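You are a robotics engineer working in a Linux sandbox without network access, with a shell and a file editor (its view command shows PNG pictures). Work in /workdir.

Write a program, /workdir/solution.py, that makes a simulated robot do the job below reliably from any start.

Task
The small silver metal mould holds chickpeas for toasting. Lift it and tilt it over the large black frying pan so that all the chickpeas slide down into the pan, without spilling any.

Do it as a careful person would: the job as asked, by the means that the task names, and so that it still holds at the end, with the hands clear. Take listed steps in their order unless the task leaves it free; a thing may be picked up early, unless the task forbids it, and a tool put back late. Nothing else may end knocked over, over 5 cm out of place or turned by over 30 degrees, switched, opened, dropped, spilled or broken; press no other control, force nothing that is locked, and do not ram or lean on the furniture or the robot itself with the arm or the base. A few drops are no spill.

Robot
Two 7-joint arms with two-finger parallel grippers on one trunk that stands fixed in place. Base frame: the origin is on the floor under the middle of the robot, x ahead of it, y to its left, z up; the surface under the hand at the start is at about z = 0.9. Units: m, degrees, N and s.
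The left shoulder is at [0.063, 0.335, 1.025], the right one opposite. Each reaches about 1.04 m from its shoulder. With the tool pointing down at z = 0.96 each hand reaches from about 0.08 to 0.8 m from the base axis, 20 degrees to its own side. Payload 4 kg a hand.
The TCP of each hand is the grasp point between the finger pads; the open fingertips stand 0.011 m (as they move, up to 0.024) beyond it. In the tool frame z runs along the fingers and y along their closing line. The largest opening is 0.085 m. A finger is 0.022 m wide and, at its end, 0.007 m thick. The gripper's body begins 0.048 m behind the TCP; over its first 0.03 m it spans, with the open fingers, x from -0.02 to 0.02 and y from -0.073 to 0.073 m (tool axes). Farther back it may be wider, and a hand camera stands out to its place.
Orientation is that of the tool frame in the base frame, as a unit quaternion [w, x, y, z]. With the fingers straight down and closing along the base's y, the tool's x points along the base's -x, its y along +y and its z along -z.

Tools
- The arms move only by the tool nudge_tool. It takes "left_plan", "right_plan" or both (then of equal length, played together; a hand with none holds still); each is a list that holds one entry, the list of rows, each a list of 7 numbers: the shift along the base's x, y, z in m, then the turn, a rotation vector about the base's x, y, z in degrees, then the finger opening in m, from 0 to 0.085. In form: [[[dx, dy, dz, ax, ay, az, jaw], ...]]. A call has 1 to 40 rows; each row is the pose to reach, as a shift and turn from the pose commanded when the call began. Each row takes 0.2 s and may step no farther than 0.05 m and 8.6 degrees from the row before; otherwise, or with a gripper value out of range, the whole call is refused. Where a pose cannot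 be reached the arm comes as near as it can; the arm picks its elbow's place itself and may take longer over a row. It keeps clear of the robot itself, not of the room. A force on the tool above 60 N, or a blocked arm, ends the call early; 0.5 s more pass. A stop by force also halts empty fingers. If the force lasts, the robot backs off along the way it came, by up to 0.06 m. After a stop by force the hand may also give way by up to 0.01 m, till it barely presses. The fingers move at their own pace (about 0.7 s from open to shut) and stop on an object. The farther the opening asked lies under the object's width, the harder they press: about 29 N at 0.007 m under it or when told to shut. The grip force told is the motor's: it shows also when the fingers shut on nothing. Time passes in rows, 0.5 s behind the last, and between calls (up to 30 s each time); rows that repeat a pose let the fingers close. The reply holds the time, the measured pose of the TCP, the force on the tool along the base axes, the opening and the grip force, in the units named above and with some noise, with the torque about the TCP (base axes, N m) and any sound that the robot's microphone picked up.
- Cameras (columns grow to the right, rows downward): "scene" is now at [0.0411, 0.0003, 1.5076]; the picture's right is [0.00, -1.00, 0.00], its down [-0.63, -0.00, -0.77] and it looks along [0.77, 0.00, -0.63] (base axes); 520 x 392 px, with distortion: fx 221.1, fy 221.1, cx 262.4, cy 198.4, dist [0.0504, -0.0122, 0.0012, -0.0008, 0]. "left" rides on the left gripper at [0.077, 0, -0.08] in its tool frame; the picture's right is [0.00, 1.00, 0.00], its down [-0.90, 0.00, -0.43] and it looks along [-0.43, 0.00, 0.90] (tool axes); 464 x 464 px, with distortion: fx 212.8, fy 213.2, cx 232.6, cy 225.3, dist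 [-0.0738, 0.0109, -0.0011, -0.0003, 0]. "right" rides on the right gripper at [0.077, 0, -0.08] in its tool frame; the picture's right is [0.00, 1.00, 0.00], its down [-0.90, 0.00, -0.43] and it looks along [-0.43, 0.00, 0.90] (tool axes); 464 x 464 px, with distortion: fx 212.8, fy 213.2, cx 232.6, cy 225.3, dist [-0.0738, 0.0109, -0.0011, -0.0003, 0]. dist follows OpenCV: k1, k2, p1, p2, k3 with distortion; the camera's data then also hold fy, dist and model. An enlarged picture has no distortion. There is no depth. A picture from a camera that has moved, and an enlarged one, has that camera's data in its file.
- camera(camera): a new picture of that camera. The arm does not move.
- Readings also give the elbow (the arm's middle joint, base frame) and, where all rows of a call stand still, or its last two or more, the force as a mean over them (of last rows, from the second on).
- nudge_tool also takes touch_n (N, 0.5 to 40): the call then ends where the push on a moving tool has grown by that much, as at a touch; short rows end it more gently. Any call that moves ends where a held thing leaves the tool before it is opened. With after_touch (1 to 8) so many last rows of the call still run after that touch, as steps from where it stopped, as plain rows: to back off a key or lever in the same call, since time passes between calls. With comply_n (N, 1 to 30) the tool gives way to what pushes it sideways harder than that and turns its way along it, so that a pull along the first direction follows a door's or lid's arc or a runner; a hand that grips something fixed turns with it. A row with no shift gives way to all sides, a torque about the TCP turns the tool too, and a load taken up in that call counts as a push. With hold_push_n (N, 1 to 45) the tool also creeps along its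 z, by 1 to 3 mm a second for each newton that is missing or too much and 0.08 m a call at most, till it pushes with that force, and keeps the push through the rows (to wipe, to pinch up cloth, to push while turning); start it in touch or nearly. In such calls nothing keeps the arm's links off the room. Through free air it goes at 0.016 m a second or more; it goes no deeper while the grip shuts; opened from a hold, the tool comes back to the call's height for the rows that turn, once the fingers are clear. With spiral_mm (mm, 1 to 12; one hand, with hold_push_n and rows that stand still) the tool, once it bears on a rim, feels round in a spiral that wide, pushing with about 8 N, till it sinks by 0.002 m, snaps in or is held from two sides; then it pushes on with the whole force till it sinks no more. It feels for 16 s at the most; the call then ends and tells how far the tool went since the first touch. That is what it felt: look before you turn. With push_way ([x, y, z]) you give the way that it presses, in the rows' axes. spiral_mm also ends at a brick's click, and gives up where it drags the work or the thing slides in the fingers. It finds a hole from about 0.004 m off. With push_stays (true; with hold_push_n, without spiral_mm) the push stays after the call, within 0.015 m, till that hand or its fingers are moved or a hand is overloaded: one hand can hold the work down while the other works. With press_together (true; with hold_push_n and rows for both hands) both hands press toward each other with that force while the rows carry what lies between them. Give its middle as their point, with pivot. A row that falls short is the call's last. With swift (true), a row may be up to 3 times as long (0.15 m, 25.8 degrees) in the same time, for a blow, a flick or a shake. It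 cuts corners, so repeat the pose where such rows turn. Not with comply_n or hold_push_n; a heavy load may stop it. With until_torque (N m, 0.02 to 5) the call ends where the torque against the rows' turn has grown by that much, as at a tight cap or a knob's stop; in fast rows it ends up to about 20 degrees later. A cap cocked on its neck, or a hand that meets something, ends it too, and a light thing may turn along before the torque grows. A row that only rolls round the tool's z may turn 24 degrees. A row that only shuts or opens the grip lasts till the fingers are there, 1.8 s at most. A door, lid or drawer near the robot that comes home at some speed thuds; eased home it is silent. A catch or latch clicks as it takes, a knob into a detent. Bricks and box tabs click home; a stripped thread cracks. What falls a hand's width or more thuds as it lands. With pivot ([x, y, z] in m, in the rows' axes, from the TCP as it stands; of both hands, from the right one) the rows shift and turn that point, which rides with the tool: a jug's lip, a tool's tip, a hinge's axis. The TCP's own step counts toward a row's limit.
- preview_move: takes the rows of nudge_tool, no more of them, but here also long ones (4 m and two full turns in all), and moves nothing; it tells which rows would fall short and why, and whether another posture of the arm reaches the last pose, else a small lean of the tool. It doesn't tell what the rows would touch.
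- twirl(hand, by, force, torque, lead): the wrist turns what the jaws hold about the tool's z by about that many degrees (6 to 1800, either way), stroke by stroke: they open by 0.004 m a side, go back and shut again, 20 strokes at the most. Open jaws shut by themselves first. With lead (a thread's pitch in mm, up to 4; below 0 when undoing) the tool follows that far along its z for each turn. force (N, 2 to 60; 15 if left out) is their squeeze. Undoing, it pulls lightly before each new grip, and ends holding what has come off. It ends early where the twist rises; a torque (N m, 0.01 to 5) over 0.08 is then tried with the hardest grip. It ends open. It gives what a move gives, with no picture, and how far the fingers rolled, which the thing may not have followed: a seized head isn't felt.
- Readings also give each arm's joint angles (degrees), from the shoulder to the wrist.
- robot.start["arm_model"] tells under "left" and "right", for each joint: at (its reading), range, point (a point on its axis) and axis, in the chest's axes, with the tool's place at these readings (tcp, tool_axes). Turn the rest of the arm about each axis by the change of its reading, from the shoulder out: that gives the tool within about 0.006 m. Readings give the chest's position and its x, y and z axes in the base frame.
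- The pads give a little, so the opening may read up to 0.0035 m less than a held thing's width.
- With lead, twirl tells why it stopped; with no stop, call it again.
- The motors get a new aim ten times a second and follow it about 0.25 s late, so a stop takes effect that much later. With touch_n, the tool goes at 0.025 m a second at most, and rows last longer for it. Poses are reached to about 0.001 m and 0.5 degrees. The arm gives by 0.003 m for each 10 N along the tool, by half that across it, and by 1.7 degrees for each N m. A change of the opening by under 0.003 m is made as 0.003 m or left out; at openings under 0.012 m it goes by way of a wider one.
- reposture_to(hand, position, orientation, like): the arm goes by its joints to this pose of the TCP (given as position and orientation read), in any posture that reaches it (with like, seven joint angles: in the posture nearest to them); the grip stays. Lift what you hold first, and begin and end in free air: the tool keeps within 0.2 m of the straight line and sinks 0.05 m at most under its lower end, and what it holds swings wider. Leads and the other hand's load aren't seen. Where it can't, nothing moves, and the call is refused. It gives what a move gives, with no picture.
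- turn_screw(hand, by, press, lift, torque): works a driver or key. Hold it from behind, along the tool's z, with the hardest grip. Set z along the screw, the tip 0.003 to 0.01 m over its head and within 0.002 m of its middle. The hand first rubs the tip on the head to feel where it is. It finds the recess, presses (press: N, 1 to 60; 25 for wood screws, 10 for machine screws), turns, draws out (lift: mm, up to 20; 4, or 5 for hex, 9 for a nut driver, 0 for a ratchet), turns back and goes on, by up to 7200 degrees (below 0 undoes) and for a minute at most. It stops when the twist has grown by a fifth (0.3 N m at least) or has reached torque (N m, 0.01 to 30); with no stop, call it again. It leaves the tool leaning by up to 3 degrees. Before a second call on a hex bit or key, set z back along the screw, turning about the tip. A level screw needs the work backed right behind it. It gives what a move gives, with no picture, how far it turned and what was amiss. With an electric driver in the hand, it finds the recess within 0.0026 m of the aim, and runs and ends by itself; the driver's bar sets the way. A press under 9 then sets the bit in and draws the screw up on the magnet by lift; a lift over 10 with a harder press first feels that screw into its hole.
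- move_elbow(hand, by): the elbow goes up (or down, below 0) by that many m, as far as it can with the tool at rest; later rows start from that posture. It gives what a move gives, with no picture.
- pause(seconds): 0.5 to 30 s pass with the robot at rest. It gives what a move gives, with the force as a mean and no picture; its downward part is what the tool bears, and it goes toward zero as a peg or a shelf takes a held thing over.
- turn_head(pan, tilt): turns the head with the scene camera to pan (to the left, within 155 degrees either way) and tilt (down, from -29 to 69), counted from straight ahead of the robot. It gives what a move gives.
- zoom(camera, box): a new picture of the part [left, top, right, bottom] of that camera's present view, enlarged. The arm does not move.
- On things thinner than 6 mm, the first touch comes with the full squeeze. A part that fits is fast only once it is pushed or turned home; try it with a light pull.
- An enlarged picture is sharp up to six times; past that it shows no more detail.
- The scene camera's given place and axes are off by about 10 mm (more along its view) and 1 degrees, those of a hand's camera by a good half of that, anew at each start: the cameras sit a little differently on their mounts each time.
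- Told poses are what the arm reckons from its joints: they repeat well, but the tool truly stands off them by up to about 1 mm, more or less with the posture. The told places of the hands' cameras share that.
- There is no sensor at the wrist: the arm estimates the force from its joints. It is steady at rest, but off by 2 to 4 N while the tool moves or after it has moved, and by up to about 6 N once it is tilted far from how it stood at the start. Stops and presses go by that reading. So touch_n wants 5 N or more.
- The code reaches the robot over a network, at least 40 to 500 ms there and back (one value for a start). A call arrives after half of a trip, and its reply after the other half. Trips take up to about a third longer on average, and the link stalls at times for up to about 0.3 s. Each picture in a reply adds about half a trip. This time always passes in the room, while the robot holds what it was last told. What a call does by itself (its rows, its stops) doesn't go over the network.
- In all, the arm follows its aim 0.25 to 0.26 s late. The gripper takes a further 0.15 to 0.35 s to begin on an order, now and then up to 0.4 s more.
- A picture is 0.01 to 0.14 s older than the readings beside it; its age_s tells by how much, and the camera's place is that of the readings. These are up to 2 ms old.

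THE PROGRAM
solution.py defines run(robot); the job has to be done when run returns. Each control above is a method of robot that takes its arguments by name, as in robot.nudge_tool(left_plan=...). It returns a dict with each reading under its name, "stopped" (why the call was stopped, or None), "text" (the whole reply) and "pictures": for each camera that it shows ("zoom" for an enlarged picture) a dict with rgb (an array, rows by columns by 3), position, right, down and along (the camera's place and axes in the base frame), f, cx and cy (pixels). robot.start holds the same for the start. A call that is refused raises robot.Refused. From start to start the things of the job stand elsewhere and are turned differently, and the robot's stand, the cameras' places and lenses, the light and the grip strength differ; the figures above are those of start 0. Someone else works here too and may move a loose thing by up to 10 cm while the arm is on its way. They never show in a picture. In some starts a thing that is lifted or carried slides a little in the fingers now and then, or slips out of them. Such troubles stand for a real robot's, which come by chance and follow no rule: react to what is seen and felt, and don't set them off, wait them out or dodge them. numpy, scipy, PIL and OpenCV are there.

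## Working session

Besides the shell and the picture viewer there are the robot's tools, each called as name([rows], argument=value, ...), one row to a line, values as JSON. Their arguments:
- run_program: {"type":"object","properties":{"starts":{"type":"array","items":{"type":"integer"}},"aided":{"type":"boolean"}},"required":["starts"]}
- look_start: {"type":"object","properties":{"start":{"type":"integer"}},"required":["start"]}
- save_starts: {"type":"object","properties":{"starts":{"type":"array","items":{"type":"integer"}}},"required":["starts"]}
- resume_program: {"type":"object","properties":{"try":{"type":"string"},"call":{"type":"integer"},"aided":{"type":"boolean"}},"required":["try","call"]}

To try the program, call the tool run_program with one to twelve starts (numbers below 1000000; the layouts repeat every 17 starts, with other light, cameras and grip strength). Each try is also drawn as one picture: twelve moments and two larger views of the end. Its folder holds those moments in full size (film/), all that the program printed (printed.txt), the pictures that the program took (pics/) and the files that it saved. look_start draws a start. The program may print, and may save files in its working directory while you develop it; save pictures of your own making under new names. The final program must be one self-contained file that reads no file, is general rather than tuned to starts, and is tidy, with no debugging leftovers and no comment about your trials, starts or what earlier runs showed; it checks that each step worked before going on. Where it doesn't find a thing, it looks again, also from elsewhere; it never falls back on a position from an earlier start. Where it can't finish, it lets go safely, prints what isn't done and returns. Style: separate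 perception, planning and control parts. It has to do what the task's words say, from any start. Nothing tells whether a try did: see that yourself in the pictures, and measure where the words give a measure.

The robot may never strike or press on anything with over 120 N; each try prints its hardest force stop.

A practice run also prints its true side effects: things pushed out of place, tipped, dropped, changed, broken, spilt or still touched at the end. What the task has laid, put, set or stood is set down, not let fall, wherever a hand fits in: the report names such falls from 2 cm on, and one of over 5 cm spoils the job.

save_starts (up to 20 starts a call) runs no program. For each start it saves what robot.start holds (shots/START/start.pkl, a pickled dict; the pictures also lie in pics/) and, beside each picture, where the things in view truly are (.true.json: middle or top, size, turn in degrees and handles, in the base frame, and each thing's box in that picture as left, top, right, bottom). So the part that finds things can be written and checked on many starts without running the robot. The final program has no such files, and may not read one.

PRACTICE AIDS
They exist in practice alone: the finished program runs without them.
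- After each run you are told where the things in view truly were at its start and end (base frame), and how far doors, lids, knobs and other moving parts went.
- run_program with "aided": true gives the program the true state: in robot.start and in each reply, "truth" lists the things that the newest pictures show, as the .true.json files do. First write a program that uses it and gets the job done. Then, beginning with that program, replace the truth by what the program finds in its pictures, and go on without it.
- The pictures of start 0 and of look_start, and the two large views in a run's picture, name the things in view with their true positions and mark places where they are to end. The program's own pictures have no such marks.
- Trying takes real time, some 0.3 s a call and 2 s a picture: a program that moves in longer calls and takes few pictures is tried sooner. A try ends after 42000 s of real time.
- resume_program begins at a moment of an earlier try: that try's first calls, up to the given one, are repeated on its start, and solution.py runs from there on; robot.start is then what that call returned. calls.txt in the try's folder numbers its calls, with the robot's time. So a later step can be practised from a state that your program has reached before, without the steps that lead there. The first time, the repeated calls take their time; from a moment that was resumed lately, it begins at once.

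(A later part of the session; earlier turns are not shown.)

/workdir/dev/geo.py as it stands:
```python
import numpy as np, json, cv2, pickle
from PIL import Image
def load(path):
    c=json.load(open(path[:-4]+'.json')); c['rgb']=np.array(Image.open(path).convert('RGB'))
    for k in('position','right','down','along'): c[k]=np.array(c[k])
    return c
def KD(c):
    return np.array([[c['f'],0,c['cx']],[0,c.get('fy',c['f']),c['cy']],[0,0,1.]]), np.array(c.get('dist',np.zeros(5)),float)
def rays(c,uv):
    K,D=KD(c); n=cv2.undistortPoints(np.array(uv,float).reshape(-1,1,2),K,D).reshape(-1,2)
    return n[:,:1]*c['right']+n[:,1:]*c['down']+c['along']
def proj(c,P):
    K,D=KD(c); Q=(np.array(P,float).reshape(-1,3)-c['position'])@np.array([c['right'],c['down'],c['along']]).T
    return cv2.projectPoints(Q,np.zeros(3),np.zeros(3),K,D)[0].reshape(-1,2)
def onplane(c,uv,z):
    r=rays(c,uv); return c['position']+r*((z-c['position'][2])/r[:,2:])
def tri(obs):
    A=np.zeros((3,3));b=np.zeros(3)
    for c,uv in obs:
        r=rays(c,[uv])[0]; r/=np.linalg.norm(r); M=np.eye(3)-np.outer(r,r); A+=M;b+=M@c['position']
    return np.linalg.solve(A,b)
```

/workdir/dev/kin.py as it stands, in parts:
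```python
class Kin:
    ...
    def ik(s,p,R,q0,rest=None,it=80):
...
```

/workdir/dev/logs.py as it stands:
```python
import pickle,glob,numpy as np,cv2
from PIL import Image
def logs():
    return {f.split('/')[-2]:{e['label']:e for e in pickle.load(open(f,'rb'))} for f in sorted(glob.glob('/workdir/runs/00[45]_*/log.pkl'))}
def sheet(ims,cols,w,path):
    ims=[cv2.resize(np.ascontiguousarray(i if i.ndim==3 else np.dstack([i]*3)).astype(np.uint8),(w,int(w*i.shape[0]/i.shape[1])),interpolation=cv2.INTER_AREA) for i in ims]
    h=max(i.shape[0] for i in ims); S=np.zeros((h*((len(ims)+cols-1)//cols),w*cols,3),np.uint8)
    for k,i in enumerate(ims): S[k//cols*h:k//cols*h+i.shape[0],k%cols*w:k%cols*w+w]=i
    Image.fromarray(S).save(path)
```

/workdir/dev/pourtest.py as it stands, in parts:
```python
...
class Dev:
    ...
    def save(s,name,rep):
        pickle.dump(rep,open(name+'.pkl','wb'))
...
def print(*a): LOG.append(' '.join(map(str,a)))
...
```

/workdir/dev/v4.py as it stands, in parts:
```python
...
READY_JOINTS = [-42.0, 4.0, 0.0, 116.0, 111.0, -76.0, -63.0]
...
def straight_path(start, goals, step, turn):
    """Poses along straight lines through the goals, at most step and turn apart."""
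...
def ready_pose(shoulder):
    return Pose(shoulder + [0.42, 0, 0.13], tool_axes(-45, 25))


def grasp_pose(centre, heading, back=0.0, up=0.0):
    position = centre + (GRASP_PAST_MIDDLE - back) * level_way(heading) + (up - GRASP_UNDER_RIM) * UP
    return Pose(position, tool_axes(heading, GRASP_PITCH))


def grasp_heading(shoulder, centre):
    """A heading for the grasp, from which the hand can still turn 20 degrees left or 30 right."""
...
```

```bash
cd /workdir; cp dev/v3.py solution.py; for s in 2 5 11 20 22 31 33 35 36 40; do echo "== $s"; tac runs/023_start$s/out.txt | awk '/jaw59/' | tac | sed -E 's/ l p\[[ ]*([-0-9]+)\.[ ]*([-0-9]+)\.[ ]*([-0-9]+)\.\]/ z\3/; s/jaw59.0 //; s/ F[0-9]+//; s/stopped in row ([0-9]+).*/STOP\1/; s/\.\s+/,/g; s/\.\]/]/' | cut -c1-60 | tr '\n' '|' | sed 's/  */ /g'; echo; done; cd dev; python spread.py ../runs/023_start*
```

```text
== 2
41.0 z946 up15 gap65.5 m[-23,-0,-0] t0 |46.1 z946 up15 gap75.7 m[-22,-1,0] t0 |48.3 z1090 up15 gap75.7 m[-22,0,0] t0 |52.5 z1112 up15 gap74.3 m[-23,-1,-1] t3 |57.2 z1042 up49 gap73.6 m[-23,-1,-2] t33 |62.6 z977 up84 gap69.2 m[-25,-1,-6] t72 |65.3 z990 up136 gap68.1 m[-25,-0,-4] t116 |67.1 z990 up136 gap68.1 m[-25,-0,-4] t116 |73.8 z1059 up15 gap65.1 m[-25,-3,0] t10 |76.1 z1112 up15 gap65.1 m[-25,-3,1] t10 |79.9 z1086 up15 gap58.4 m[-123,-59,115] t24 STOP16|104.2 z945 up15 gap73.6 m[-21,-0,2] t0 |108.8 z945 up15 gap75.7 m[-21,-1,3] t0 |110.9 z1090 up15 gap75.7 m[-21,-1,3] t0 |112.3 z1086 up15 gap75.7 m[-21,-0,3] t0 |114.1 z973 up15 gap75.7 m[-21,0,3] t0 |117.1 z945 up15 gap75.7 m[-22,-0,2] t0 STOP12|
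== 5
44.0 z946 up15 gap67.2 m[-23,-1,1] t0 |49.2 z947 up15 gap75.6 m[-24,-1,0] t0 |51.5 z1090 up15 gap75.6 m[-23,-1,1] t0 |55.3 z1113 up15 gap75.6 m[-22,-2,2] t0 |59.9 z1043 up48 gap75.6 m[-24,-2,2] t36 |65.4 z977 up84 gap75.6 m[-25,-1,2] t74 |67.7 z989 up136 gap75.6 m[-24,2,1] t122 |69.5 z989 up136 gap75.6 m[-24,2,1] t122 |76.4 z1057 up15 gap75.6 m[-22,-1,2] t1 |78.9 z1112 up15 gap75.6 m[-23,-1,2] t0 |83.2 z1086 up15 gap74.8 m[-24,-0,-2] t3 |85.8 z975 up15 gap70.0 m[-26,-2,-6] t6 |88.7 z950 up15 gap70.0 m[-26,-2,-6] t5 STOP11|
== 11
44.1 z945 up15 gap66.1 m[-20,-1,3] t0 |49.4 z945 up15 gap75.6 m[-21,-0,2] t0 |51.6 z1090 up15 gap75.6 m[-21,-0,2] t0 |54.5 z1111 up15 gap75.6 m[-20,-0,2] t0 |59.2 z1041 up48 gap75.6 m[-21,0,2] t36 |64.5 z978 up84 gap75.6 m[-21,-0,3] t75 |66.7 z990 up136 gap75.6 m[-21,-0,3] t122 |68.5 z991 up136 gap75.6 m[-21,-0,3] t122 |75.0 z1058 up15 gap75.6 m[-20,-0,2] t0 |77.4 z1113 up15 gap75.6 m[-21,0,3] t0 |80.1 z1085 up15 gap74.8 m[-21,1,1] t3 |81.9 z972 up15 gap74.8 m[-21,0,1] t3 |84.8 z945 up15 gap74.8 m[-21,0,-0] t0 STOP12|
== 20
49.4 z945 up15 gap73.3 m[-21,0,2] t0 |55.1 z945 up15 gap65.7 m[-21,0,2] t0 |62.0 z945 up15 gap75.6 m[-21,-0,2] t0 |64.5 z1090 up15 gap75.6 m[-20,-0,2] t0 |68.5 z1111 up15 gap75.2 m[-22,1,2] t3 |74.9 z1043 up47 gap74.9 m[-23,2,1] t29 |77.2 z1090 up47 gap74.9 m[-23,1,2] t29 |81.1 z1111 up15 gap74.1 m[-24,1,1] t7 |87.1 z1041 up46 gap73.0 m[-24,2,2] t25 |93.8 z983 up84 gap73.0 m[-24,2,1] t67 |96.6 z996 up135 gap65.4 m[-27,5,5] t104 |98.7 z996 up135 gap65.4 m[-26,4,4] t104 |106.2 z1059 up15 gap64.2 m[-28,5,5] t21 |109.4 z1114 up15 gap64.2 m[-28,5,5] t21 |112.8 z1085 up15 gap63.8 m[-30,5,6] t26 |115.7 z974 up15 gap63.8 m[-30,4,6] t26 |117.8 z963 up15 gap63.8 m[-30,5,5] t24 STOP6|119.3 z962 up15 gap63.8 m[-29,4,4] t22 STOP3|120.8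 z961 up15 gap63.8 m[-29,4,3] t21 STOP3|
== 22
42.2 z947 up15 gap72.0 m[-23,0,2] t0 |46.8 z947 up15 gap75.6 m[-23,0,3] t0 |49.0 z1091 up15 gap75.6 m[-23,-0,3] t0 |52.7 z1112 up15 gap75.2 m[-23,0,2] t2 |57.7 z1043 up48 gap75.2 m[-23,-0,3] t35 |63.0 z976 up84 gap75.2 m[-24,0,2] t73 |65.2 z988 up136 gap75.2 m[-22,1,2] t120 |67.0 z988 up136 gap75.2 m[-22,1,2] t120 |73.9 z1058 up14 gap74.9 m[-23,-1,1] t4 |76.2 z1111 up15 gap73.4 m[-24,-1,1] t5 |80.5 z1086 up15 gap73.4 m[-23,0,0] t5 |83.1 z975 up15 gap73.4 m[-24,0,1] t5 |86.0 z948 up15 gap73.1 m[-23,1,-2] t1 STOP12|
== 31
50.4 z946 up15 gap67.5 m[-22,0,-0] t0 |56.5 z946 up15 gap75.2 m[-22,-0,1] t0 |59.0 z1090 up15 gap75.2 m[-22,0,0] t0 |62.6 z1112 up15 gap75.2 m[-22,0,1] t0 |68.2 z1041 up44 gap75.2 m[-22,-0,1] t33 |74.2 z979 up83 gap75.2 m[-22,1,1] t75 |76.6 z995 up134 gap75.2 m[-22,0,1] t122 |78.7 z995 up134 gap75.2 m[-22,-0,1] t122 |85.4 z1057 up15 gap75.2 m[-22,0,1] t0 |88.7 z1112 up15 gap75.2 m[-22,-0,1] t0 |91.7 z1086 up15 gap74.0 m[-23,-0,-0] t2 |93.8 z973 up15 gap74.0 m[-22,0,-0] t3 |97.2 z946 up15 gap74.0 m[-23,0,-1] t0 STOP13|
== 33
45.0 z946 up15 gap72.4 m[-22,-0,4] t0 |50.7 z947 up15 gap66.0 m[-22,-1,5] t0 |56.4 z946 up15 gap75.6 m[-21,0,5] t0 |58.8 z1091 up15 gap75.6 m[-21,-1,6] t0 |62.8 z1112 up15 gap75.6 m[-20,-0,6] t0 |66.8 z1042 up48 gap75.6 m[-21,0,5] t36 |68.6 z1090 up48 gap75.6 m[-21,-0,6] t36 |72.1 z1111 up15 gap75.6 m[-21,-0,5] t0 |79.2 z1043 up46 gap75.6 m[-20,-1,5] t34 |84.9 z976 up84 gap75.6 m[-21,-0,6] t75 |87.8 z990 up135 gap75.6 m[-21,-0,6] t122 |89.7 z990 up135 gap75.6 m[-21,-0,5] t122 |96.4 z1054 up15 gap75.2 m[-21,0,5] t5 |99.2 z1108 up15 gap74.4 m[-21,-0,4] t7 |102.8 z1086 up15 gap56.8 m[-112,133,181] t170 STOP14|
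== 35
45.0 z946 up15 gap72.8 m[-22,1,3] t0 |50.8 z946 up15 gap65.6 m[-22,1,4] t0 |56.4 z946 up15 gap75.6 m[-22,2,2] t0 |58.7 z1090 up15 gap75.6 m[-22,1,2] t0 |63.9 z1112 up15 gap75.6 m[-23,1,2] t0 |69.0 z1042 up48 gap75.6 m[-22,1,2] t35 |75.6 z977 up84 gap75.2 m[-21,1,1] t73 |77.9 z990 up136 gap75.2 m[-21,-1,2] t118 |79.9 z990 up136 gap75.2 m[-20,-0,2] t118 |86.4 z1058 up15 gap74.4 m[-24,1,0] t5 |89.2 z1112 up15 gap73.6 m[-24,1,-0] t7 |93.9 z1086 up15 gap73.6 m[-24,1,0] t7 |95.8 z974 up15 gap70.4 m[-28,-9,50] t64 |96.4 z974 up15 gap59.2 m[-27,-7,65] t76 STOP1|
== 36
42.8 z946 up15 gap65.6 m[-21,-0,2] t0 |48.5 z946 up15 gap75.7 m[-22,-0,2] t0 |50.9 z1091 up15 gap75.7 m[-21,-0,2] t0 |56.3 z1113 up15 gap74.8 m[-23,-0,-0] t3 |61.0 z1042 up49 gap74.8 m[-22,1,0] t34 |67.5 z982 up85 gap73.6 m[-22,-1,-0] t73 |69.7 z995 up136 gap73.6 m[-23,-2,-0] t117 |71.6 z995 up136 gap73.6 m[-23,-1,-0] t117 |78.5 z1062 up15 gap73.6 m[-22,0,-0] t5 |81.2 z1117 up15 gap73.6 m[-23,0,-0] t5 |85.2 z1087 up15 gap73.6 m[-23,-1,-0] t5 |87.1 z974 up15 gap73.6 m[-23,-0,0] t5 |90.2 z946 up15 gap73.6 m[-23,-1,-1] t0 STOP12|
== 40
42.8 z946 up15 gap75.1 m[-22,0,3] t0 |45.0 z1090 up15 gap75.1 m[-22,-0,3] t0 |47.8 z1112 up15 gap75.1 m[-22,0,3] t0 |52.5 z1041 up49 gap75.1 m[-22,0,3] t36 |58.2 z981 up85 gap75.1 m[-22,0,4] t75 |60.4 z992 up136 gap74.1 m[-22,0,3] t119 |62.2 z993 up136 gap74.1 m[-21,-0,2] t119 |68.9 z1060 up15 gap72.8 m[-23,0,2] t4 |71.6 z1115 up15 gap69.2 m[-23,1,0] t6 |74.8 z1086 up15 gap65.5 m[-26,2,0] t8 |76.6 z973 up15 gap65.5 m[-25,1,-1] t8 |79.5 z952 up15 gap65.5 m[-25,2,0] t8 STOP10|80.7 z952 up15 gap65.5 m[-25,1,-0] t8 STOP3|81.9 z952 up15 gap65.5 m[-25,2,-0] t8 STOP3|
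```

View /tmp/a.png

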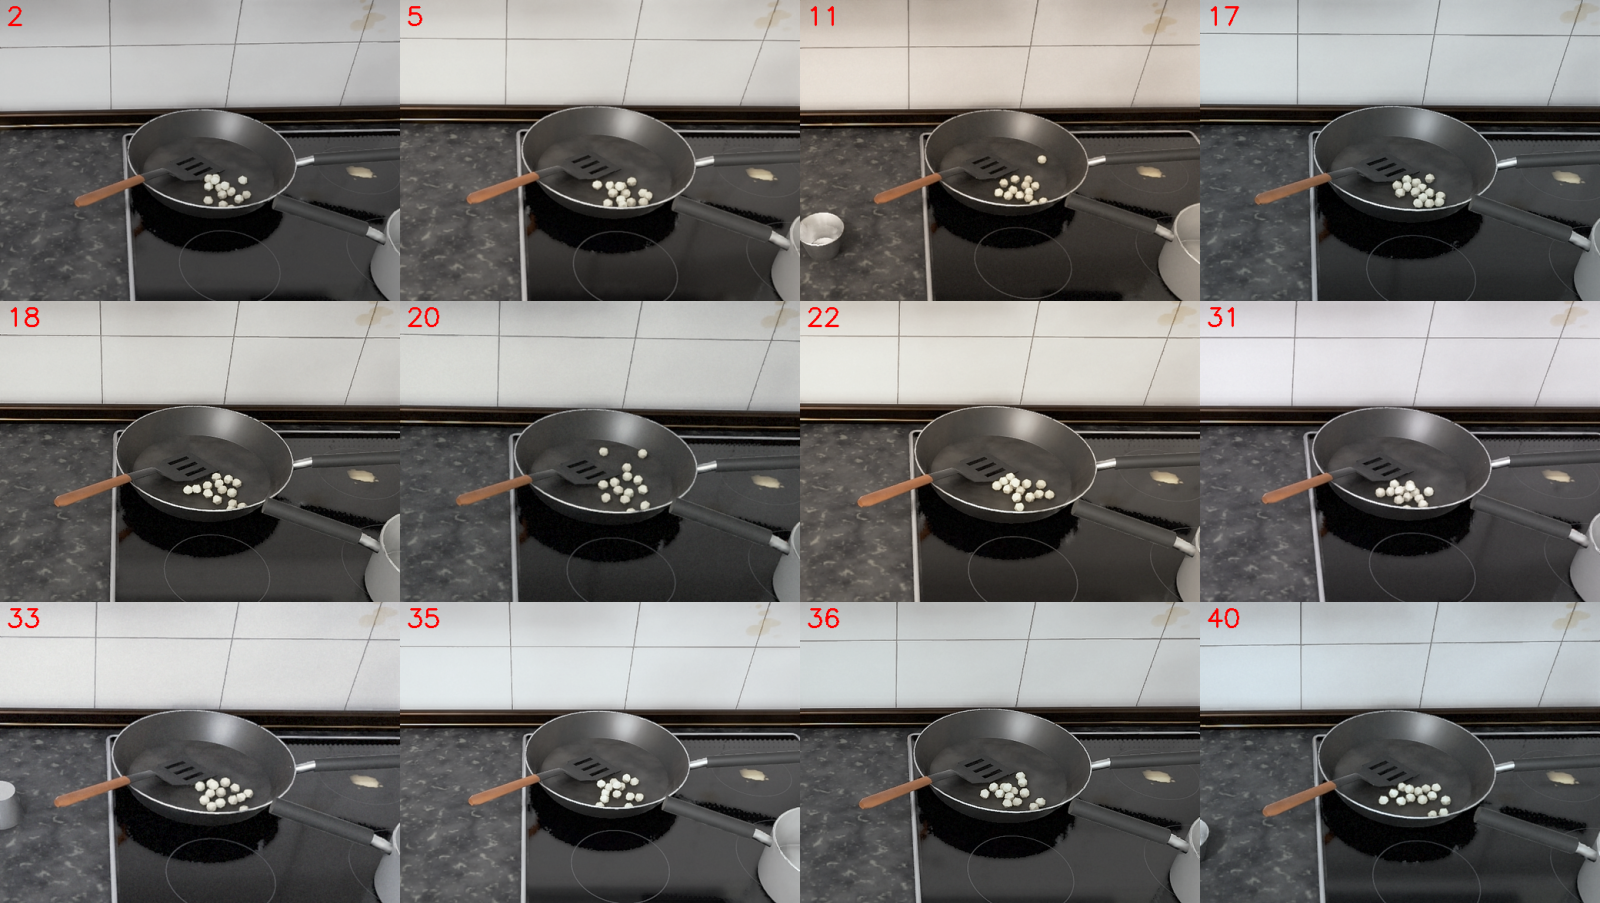

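```bash
cd /workdir; cat dev/kin.py; python - <<'E'
import json,glob
for s in (1,10,8):
    T={}
    for f in glob.glob(f'shots/{s}/**/*.true.json',recursive=True):
        j=json.load(open(f)); j=j if isinstance(j,list) else j.get('things',j)
        for t in j: T[t['name']]=t
    print(s,[(n,t['centre'],t.get('size')) for n,t in T.items() if t['centre'][2]>.9 and t['centre'][1]>-.1])
E
for s in 11 20 22 2 33; do tail -3 runs/021_start$s/calls.txt | tr '\n' ';'; done
```

```text
class Kin:
    def __init__(s,start,h):
        m=start['arm_model'][h]; A=np.array(start['chest axes']).T; c=np.array(start['chest position'])
        s.at=np.array(m['at']); s.lim=np.array(m['range'])
        s.pt=np.array(m['point'])@A.T+c; s.ax=np.array(m['axis'])@A.T; s.ax/=np.linalg.norm(s.ax,axis=1)[:,None]
        s.tcp=A@m['tcp']+c; s.R=A@np.array(m['tool_axes']).T
    def fk(s,q):
        R=np.eye(3);t=np.zeros(3);P=[];W=[]
        Rs=Rot.from_rotvec(s.ax*np.radians(np.array(q)-s.at)[:,None]).as_matrix()
        for i in range(7):
            P.append(R@s.pt[i]+t);W.append(R@s.ax[i])
            t=t+R@(s.pt[i]-Rs[i]@s.pt[i]);R=R@Rs[i]
        return R@s.tcp+t,R@s.R,np.array(P),np.array(W)
    def ik(s,p,R,q0,rest=None,it=80):
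        q=np.array(q0,float)
        for _ in range(it):
            x,Rx,P,W=s.fk(q)
            e=np.r_[p-x,0.3*Rot.from_matrix(R@Rx.T).as_rotvec()]
            J=np.vstack([np.cross(W,x-P).T,0.3*W.T]); Ji=J.T@np.linalg.inv(J@J.T+1e-4*np.eye(6))
            dq=Ji@e
            if rest is not None: dq+=(np.eye(7)-Ji@J)@(np.array([0,0,.2,0,0,0,0])*np.radians(rest-q))
            dq*=min(1,0.3/np.abs(dq).max())
            q=np.clip(q+np.degrees(dq),s.lim[:,0],s.lim[:,1])
        return q,np.linalg.norm(e)
1 [('flan mould', [0.481, 0.423, 0.924], [0.076, 0.066, 0.049])]
10 [('flan mould', [0.756, 0.235, 0.924], [0.076, 0.066, 0.049])]
8 [('flan mould', [0.33, 0.142, 0.924], [0.076, 0.066, 0.049])]
2 7.5 s nudge_tool;3 21.9 s reposture_to;4 28.4 s nudge_tool;219 582.7 s nudge_tool;220 585.3 s nudge_tool;221 587.4 s nudge_tool;161 365.5 s nudge_tool;162 367.9 s nudge_tool;163 369.6 s nudge_tool;350 791.0 s nudge_tool;351 793.8 s nudge_tool;352 796.2 s nudge_tool;155 383.4 s nudge_tool;156 385.9 s nudge_tool;157 387.8 s nudge_tool;
```

View /workdir/runs/021_start11/film.png

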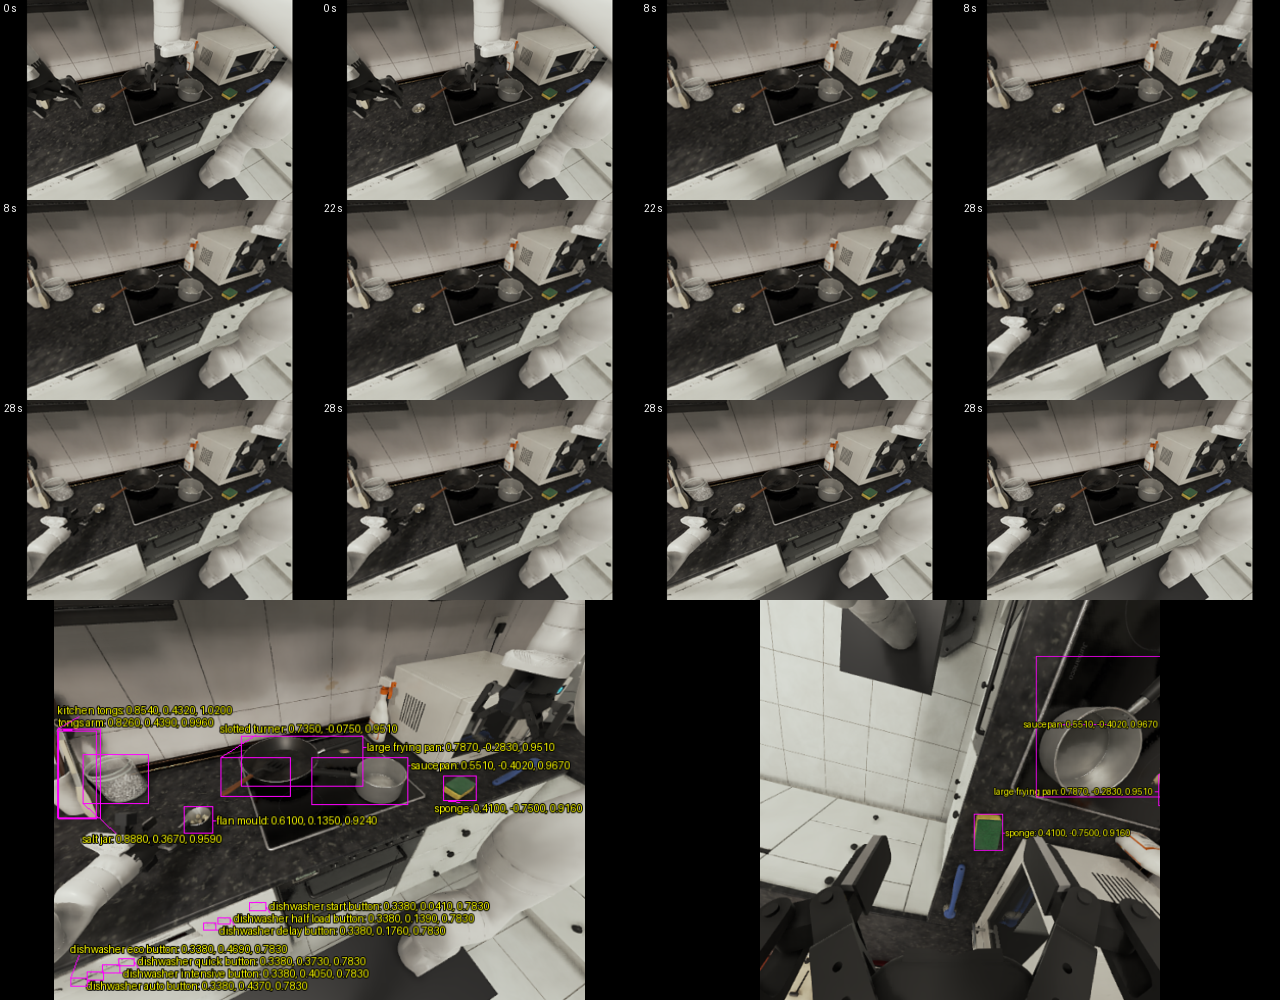

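```bash
cd /workdir/dev; cat > t9.py <<'E'
import sys,json,glob,pickle,numpy as np
sys.dont_write_bytecode=True
import v4 as S
from v4 import *
from scipy.spatial.transform import Rotation as Rot
exec(open('kin.py').read())
st=pickle.load(open('../shots/0/start.pkl','rb')); K=Kin(st,'left'); sh=K.pt[1]; print(K.lim.tolist())
S.GRASP_UNDER_RIM=.019
for s in range(17):
    j=json.load(open(glob.glob(f'../shots/{s}/pics/*scene.true.json')[0])); j=j if isinstance(j,list) else j.get('things',j)
    m=np.r_[[t for t in j if t['name']=='flan mould'][0]['centre'][:2],.949]
    h=grasp_heading(sh,m); o=f'{s} h{h:.0f}'
    for d in(-40,-30,0,20,30):
        q=np.array(READY_JOINTS); em=0
        for p in straight_path(ready_pose(sh),[grasp_pose(m,h,.075),grasp_pose(m,h),grasp_pose(m,h+d)],.04,8): q,e=K.ik(*p,q,rest=np.zeros(7),it=14); em=max(em,e)
        o+=f' | {d}: {q[3]:.0f} {q[4]:.0f} {q[5]:.0f} {q[6]:.0f}'+(' X' if em>.002 else '')
    print(o)
rng=np.random.default_rng(int(.61*1e4)); print(rng.permutation(list('ABCDEFGH')))
E
python t9.py
```

```text
[[-175.0, 175.0], [-126.0, 126.0], [-175.0, 175.0], [2.0, 145.0], [-175.0, 175.0], [-117.0, 117.0], [-175.0, 175.0]]
0 h-68 | -40: 81 139 -106 -27 | -30: 90 134 -100 -26 | 0: 117 116 -82 -15 | 20: 135 98 -75 -0 | 30: 144 85 -75 10
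1 h-51 | -40: 77 134 -106 -31 | -30: 87 129 -98 -29 | 0: 116 109 -80 -17 | 20: 135 87 -75 -0 | 30: 144 73 -77 10
2 h-50 | -40: 75 128 -103 -35 | -30: 85 123 -96 -32 | 0: 116 101 -77 -17 | 20: 135 75 -75 -0 | 30: 144 60 -79 9
3 h-84 | -40: 81 138 -106 -27 | -30: 90 133 -99 -26 | 0: 117 115 -81 -15 | 20: 135 96 -75 -0 | 30: 145 84 -76 11
4 h-77 | -40: 78 113 -91 -40 | -30: 90 106 -83 -35 | 0: 121 71 -70 -12 | 20: 136 35 -75 1 | 30: 140 16 -80 2
5 h-60 | -40: 77 133 -105 -32 | -30: 87 128 -98 -30 | 0: 116 108 -80 -17 | 20: 135 86 -75 -0 | 30: 144 71 -78 10
6 h-61 | -40: 74 117 -95 -41 | -30: 86 111 -87 -36 | 0: 118 80 -72 -15 | 20: 135 47 -75 0 | 30: 141 28 -80 3
7 h-44 | -40: 66 106 -86 -50 | -30: 80 98 -77 -43 | 0: 112 58 -63 -18 | 20: 123 21 -64 -4 | 30: 125 1 -65 -0
8 h-111 | -40: 89 146 -105 -20 | -30: 96 142 -100 -20 | 0: 119 127 -84 -12 | 20: 135 113 -75 0 | 30: 144 104 -73 10
9 h-70 | -40: 87 146 -106 -21 | -30: 94 141 -100 -21 | 0: 118 126 -84 -13 | 20: 135 111 -75 -1 | 30: 144 102 -73 9
10 h-38 | -40: 51 106 -87 -59 | -30: 68 98 -77 -51 | 0: 102 59 -59 -24 | 20: 113 21 -57 -7 | 30: 115 1 -57 -1
11 h-50 | -40: 82 108 -85 -40 | -30: 94 99 -78 -34 | 0: 123 58 -69 -10 | 20: 135 21 -75 0 | 30: 137 1 -77 1
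12 h-98 | -40: 89 146 -105 -20 | -30: 96 142 -100 -20 | 0: 119 127 -84 -12 | 20: 135 113 -75 0 | 30: 144 104 -73 10
13 h-92 | -40: 91 148 -105 -18 | -30: 97 144 -99 -18 | 0: 119 130 -84 -12 | 20: 135 117 -75 0 | 30: 144 108 -72 9
14 h-47 | -40: 76 107 -86 -44 | -30: 89 99 -78 -37 | 0: 119 58 -67 -13 | 20: 130 21 -70 -2 | 30: 132 1 -72 0
15 h-33 | -40: 71 107 -86 -46 | -30: 85 98 -78 -40 | 0: 115 58 -65 -15 | 20: 127 21 -67 -3 | 30: 129 1 -69 0
16 h-32 | -40: 79 107 -85 -42 | -30: 91 99 -78 -36 | 0: 121 58 -68 -12 | 20: 132 21 -72 -1 | 30: 134 1 -74 0
['F' 'E' 'H' 'G' 'B' 'C' 'D' 'A']
```

```bash
cd /workdir/dev; ls ../runs/023_start35/pics | grep scene.png | tr '\n' ' '; python - <<'E'
import sys,glob; sys.dont_write_bytecode=True
from geo import *
f=sorted(glob.glob('../runs/023_start35/pics/*scene.png'))
c=[load(x) for x in f]; k=int(np.argmax([x['along'][1] for x in c])); c=c[k]
im=cv2.resize(c['rgb'],None,fx=2.4,fy=2.4,interpolation=cv2.INTER_CUBIC); im=(255*(im/255.)**.7).astype(np.uint8)
for x in np.arange(.3,1.01,.1):
  for y in np.arange(0,1.01,.1):
    u=(proj(c,[x,y,.9])[0]*2.4).astype(int); cv2.circle(im,tuple(map(int,u)),2,(255,0,0),-1)
    if round(x*10)%2 and round(y*10)%2==0: cv2.putText(im,f'{x:.1f},{y:.1f}',tuple(map(int,u)),0,.4,(255,255,0),1)
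Image.fromarray(im[150:800]).save('/tmp/b.png')
E
```

```text
000_scene.png 005_scene.png 007_scene.png 067_scene.png 072_scene.png 077_scene.png 082_scene.png 087_scene.png 096_scene.png 
```

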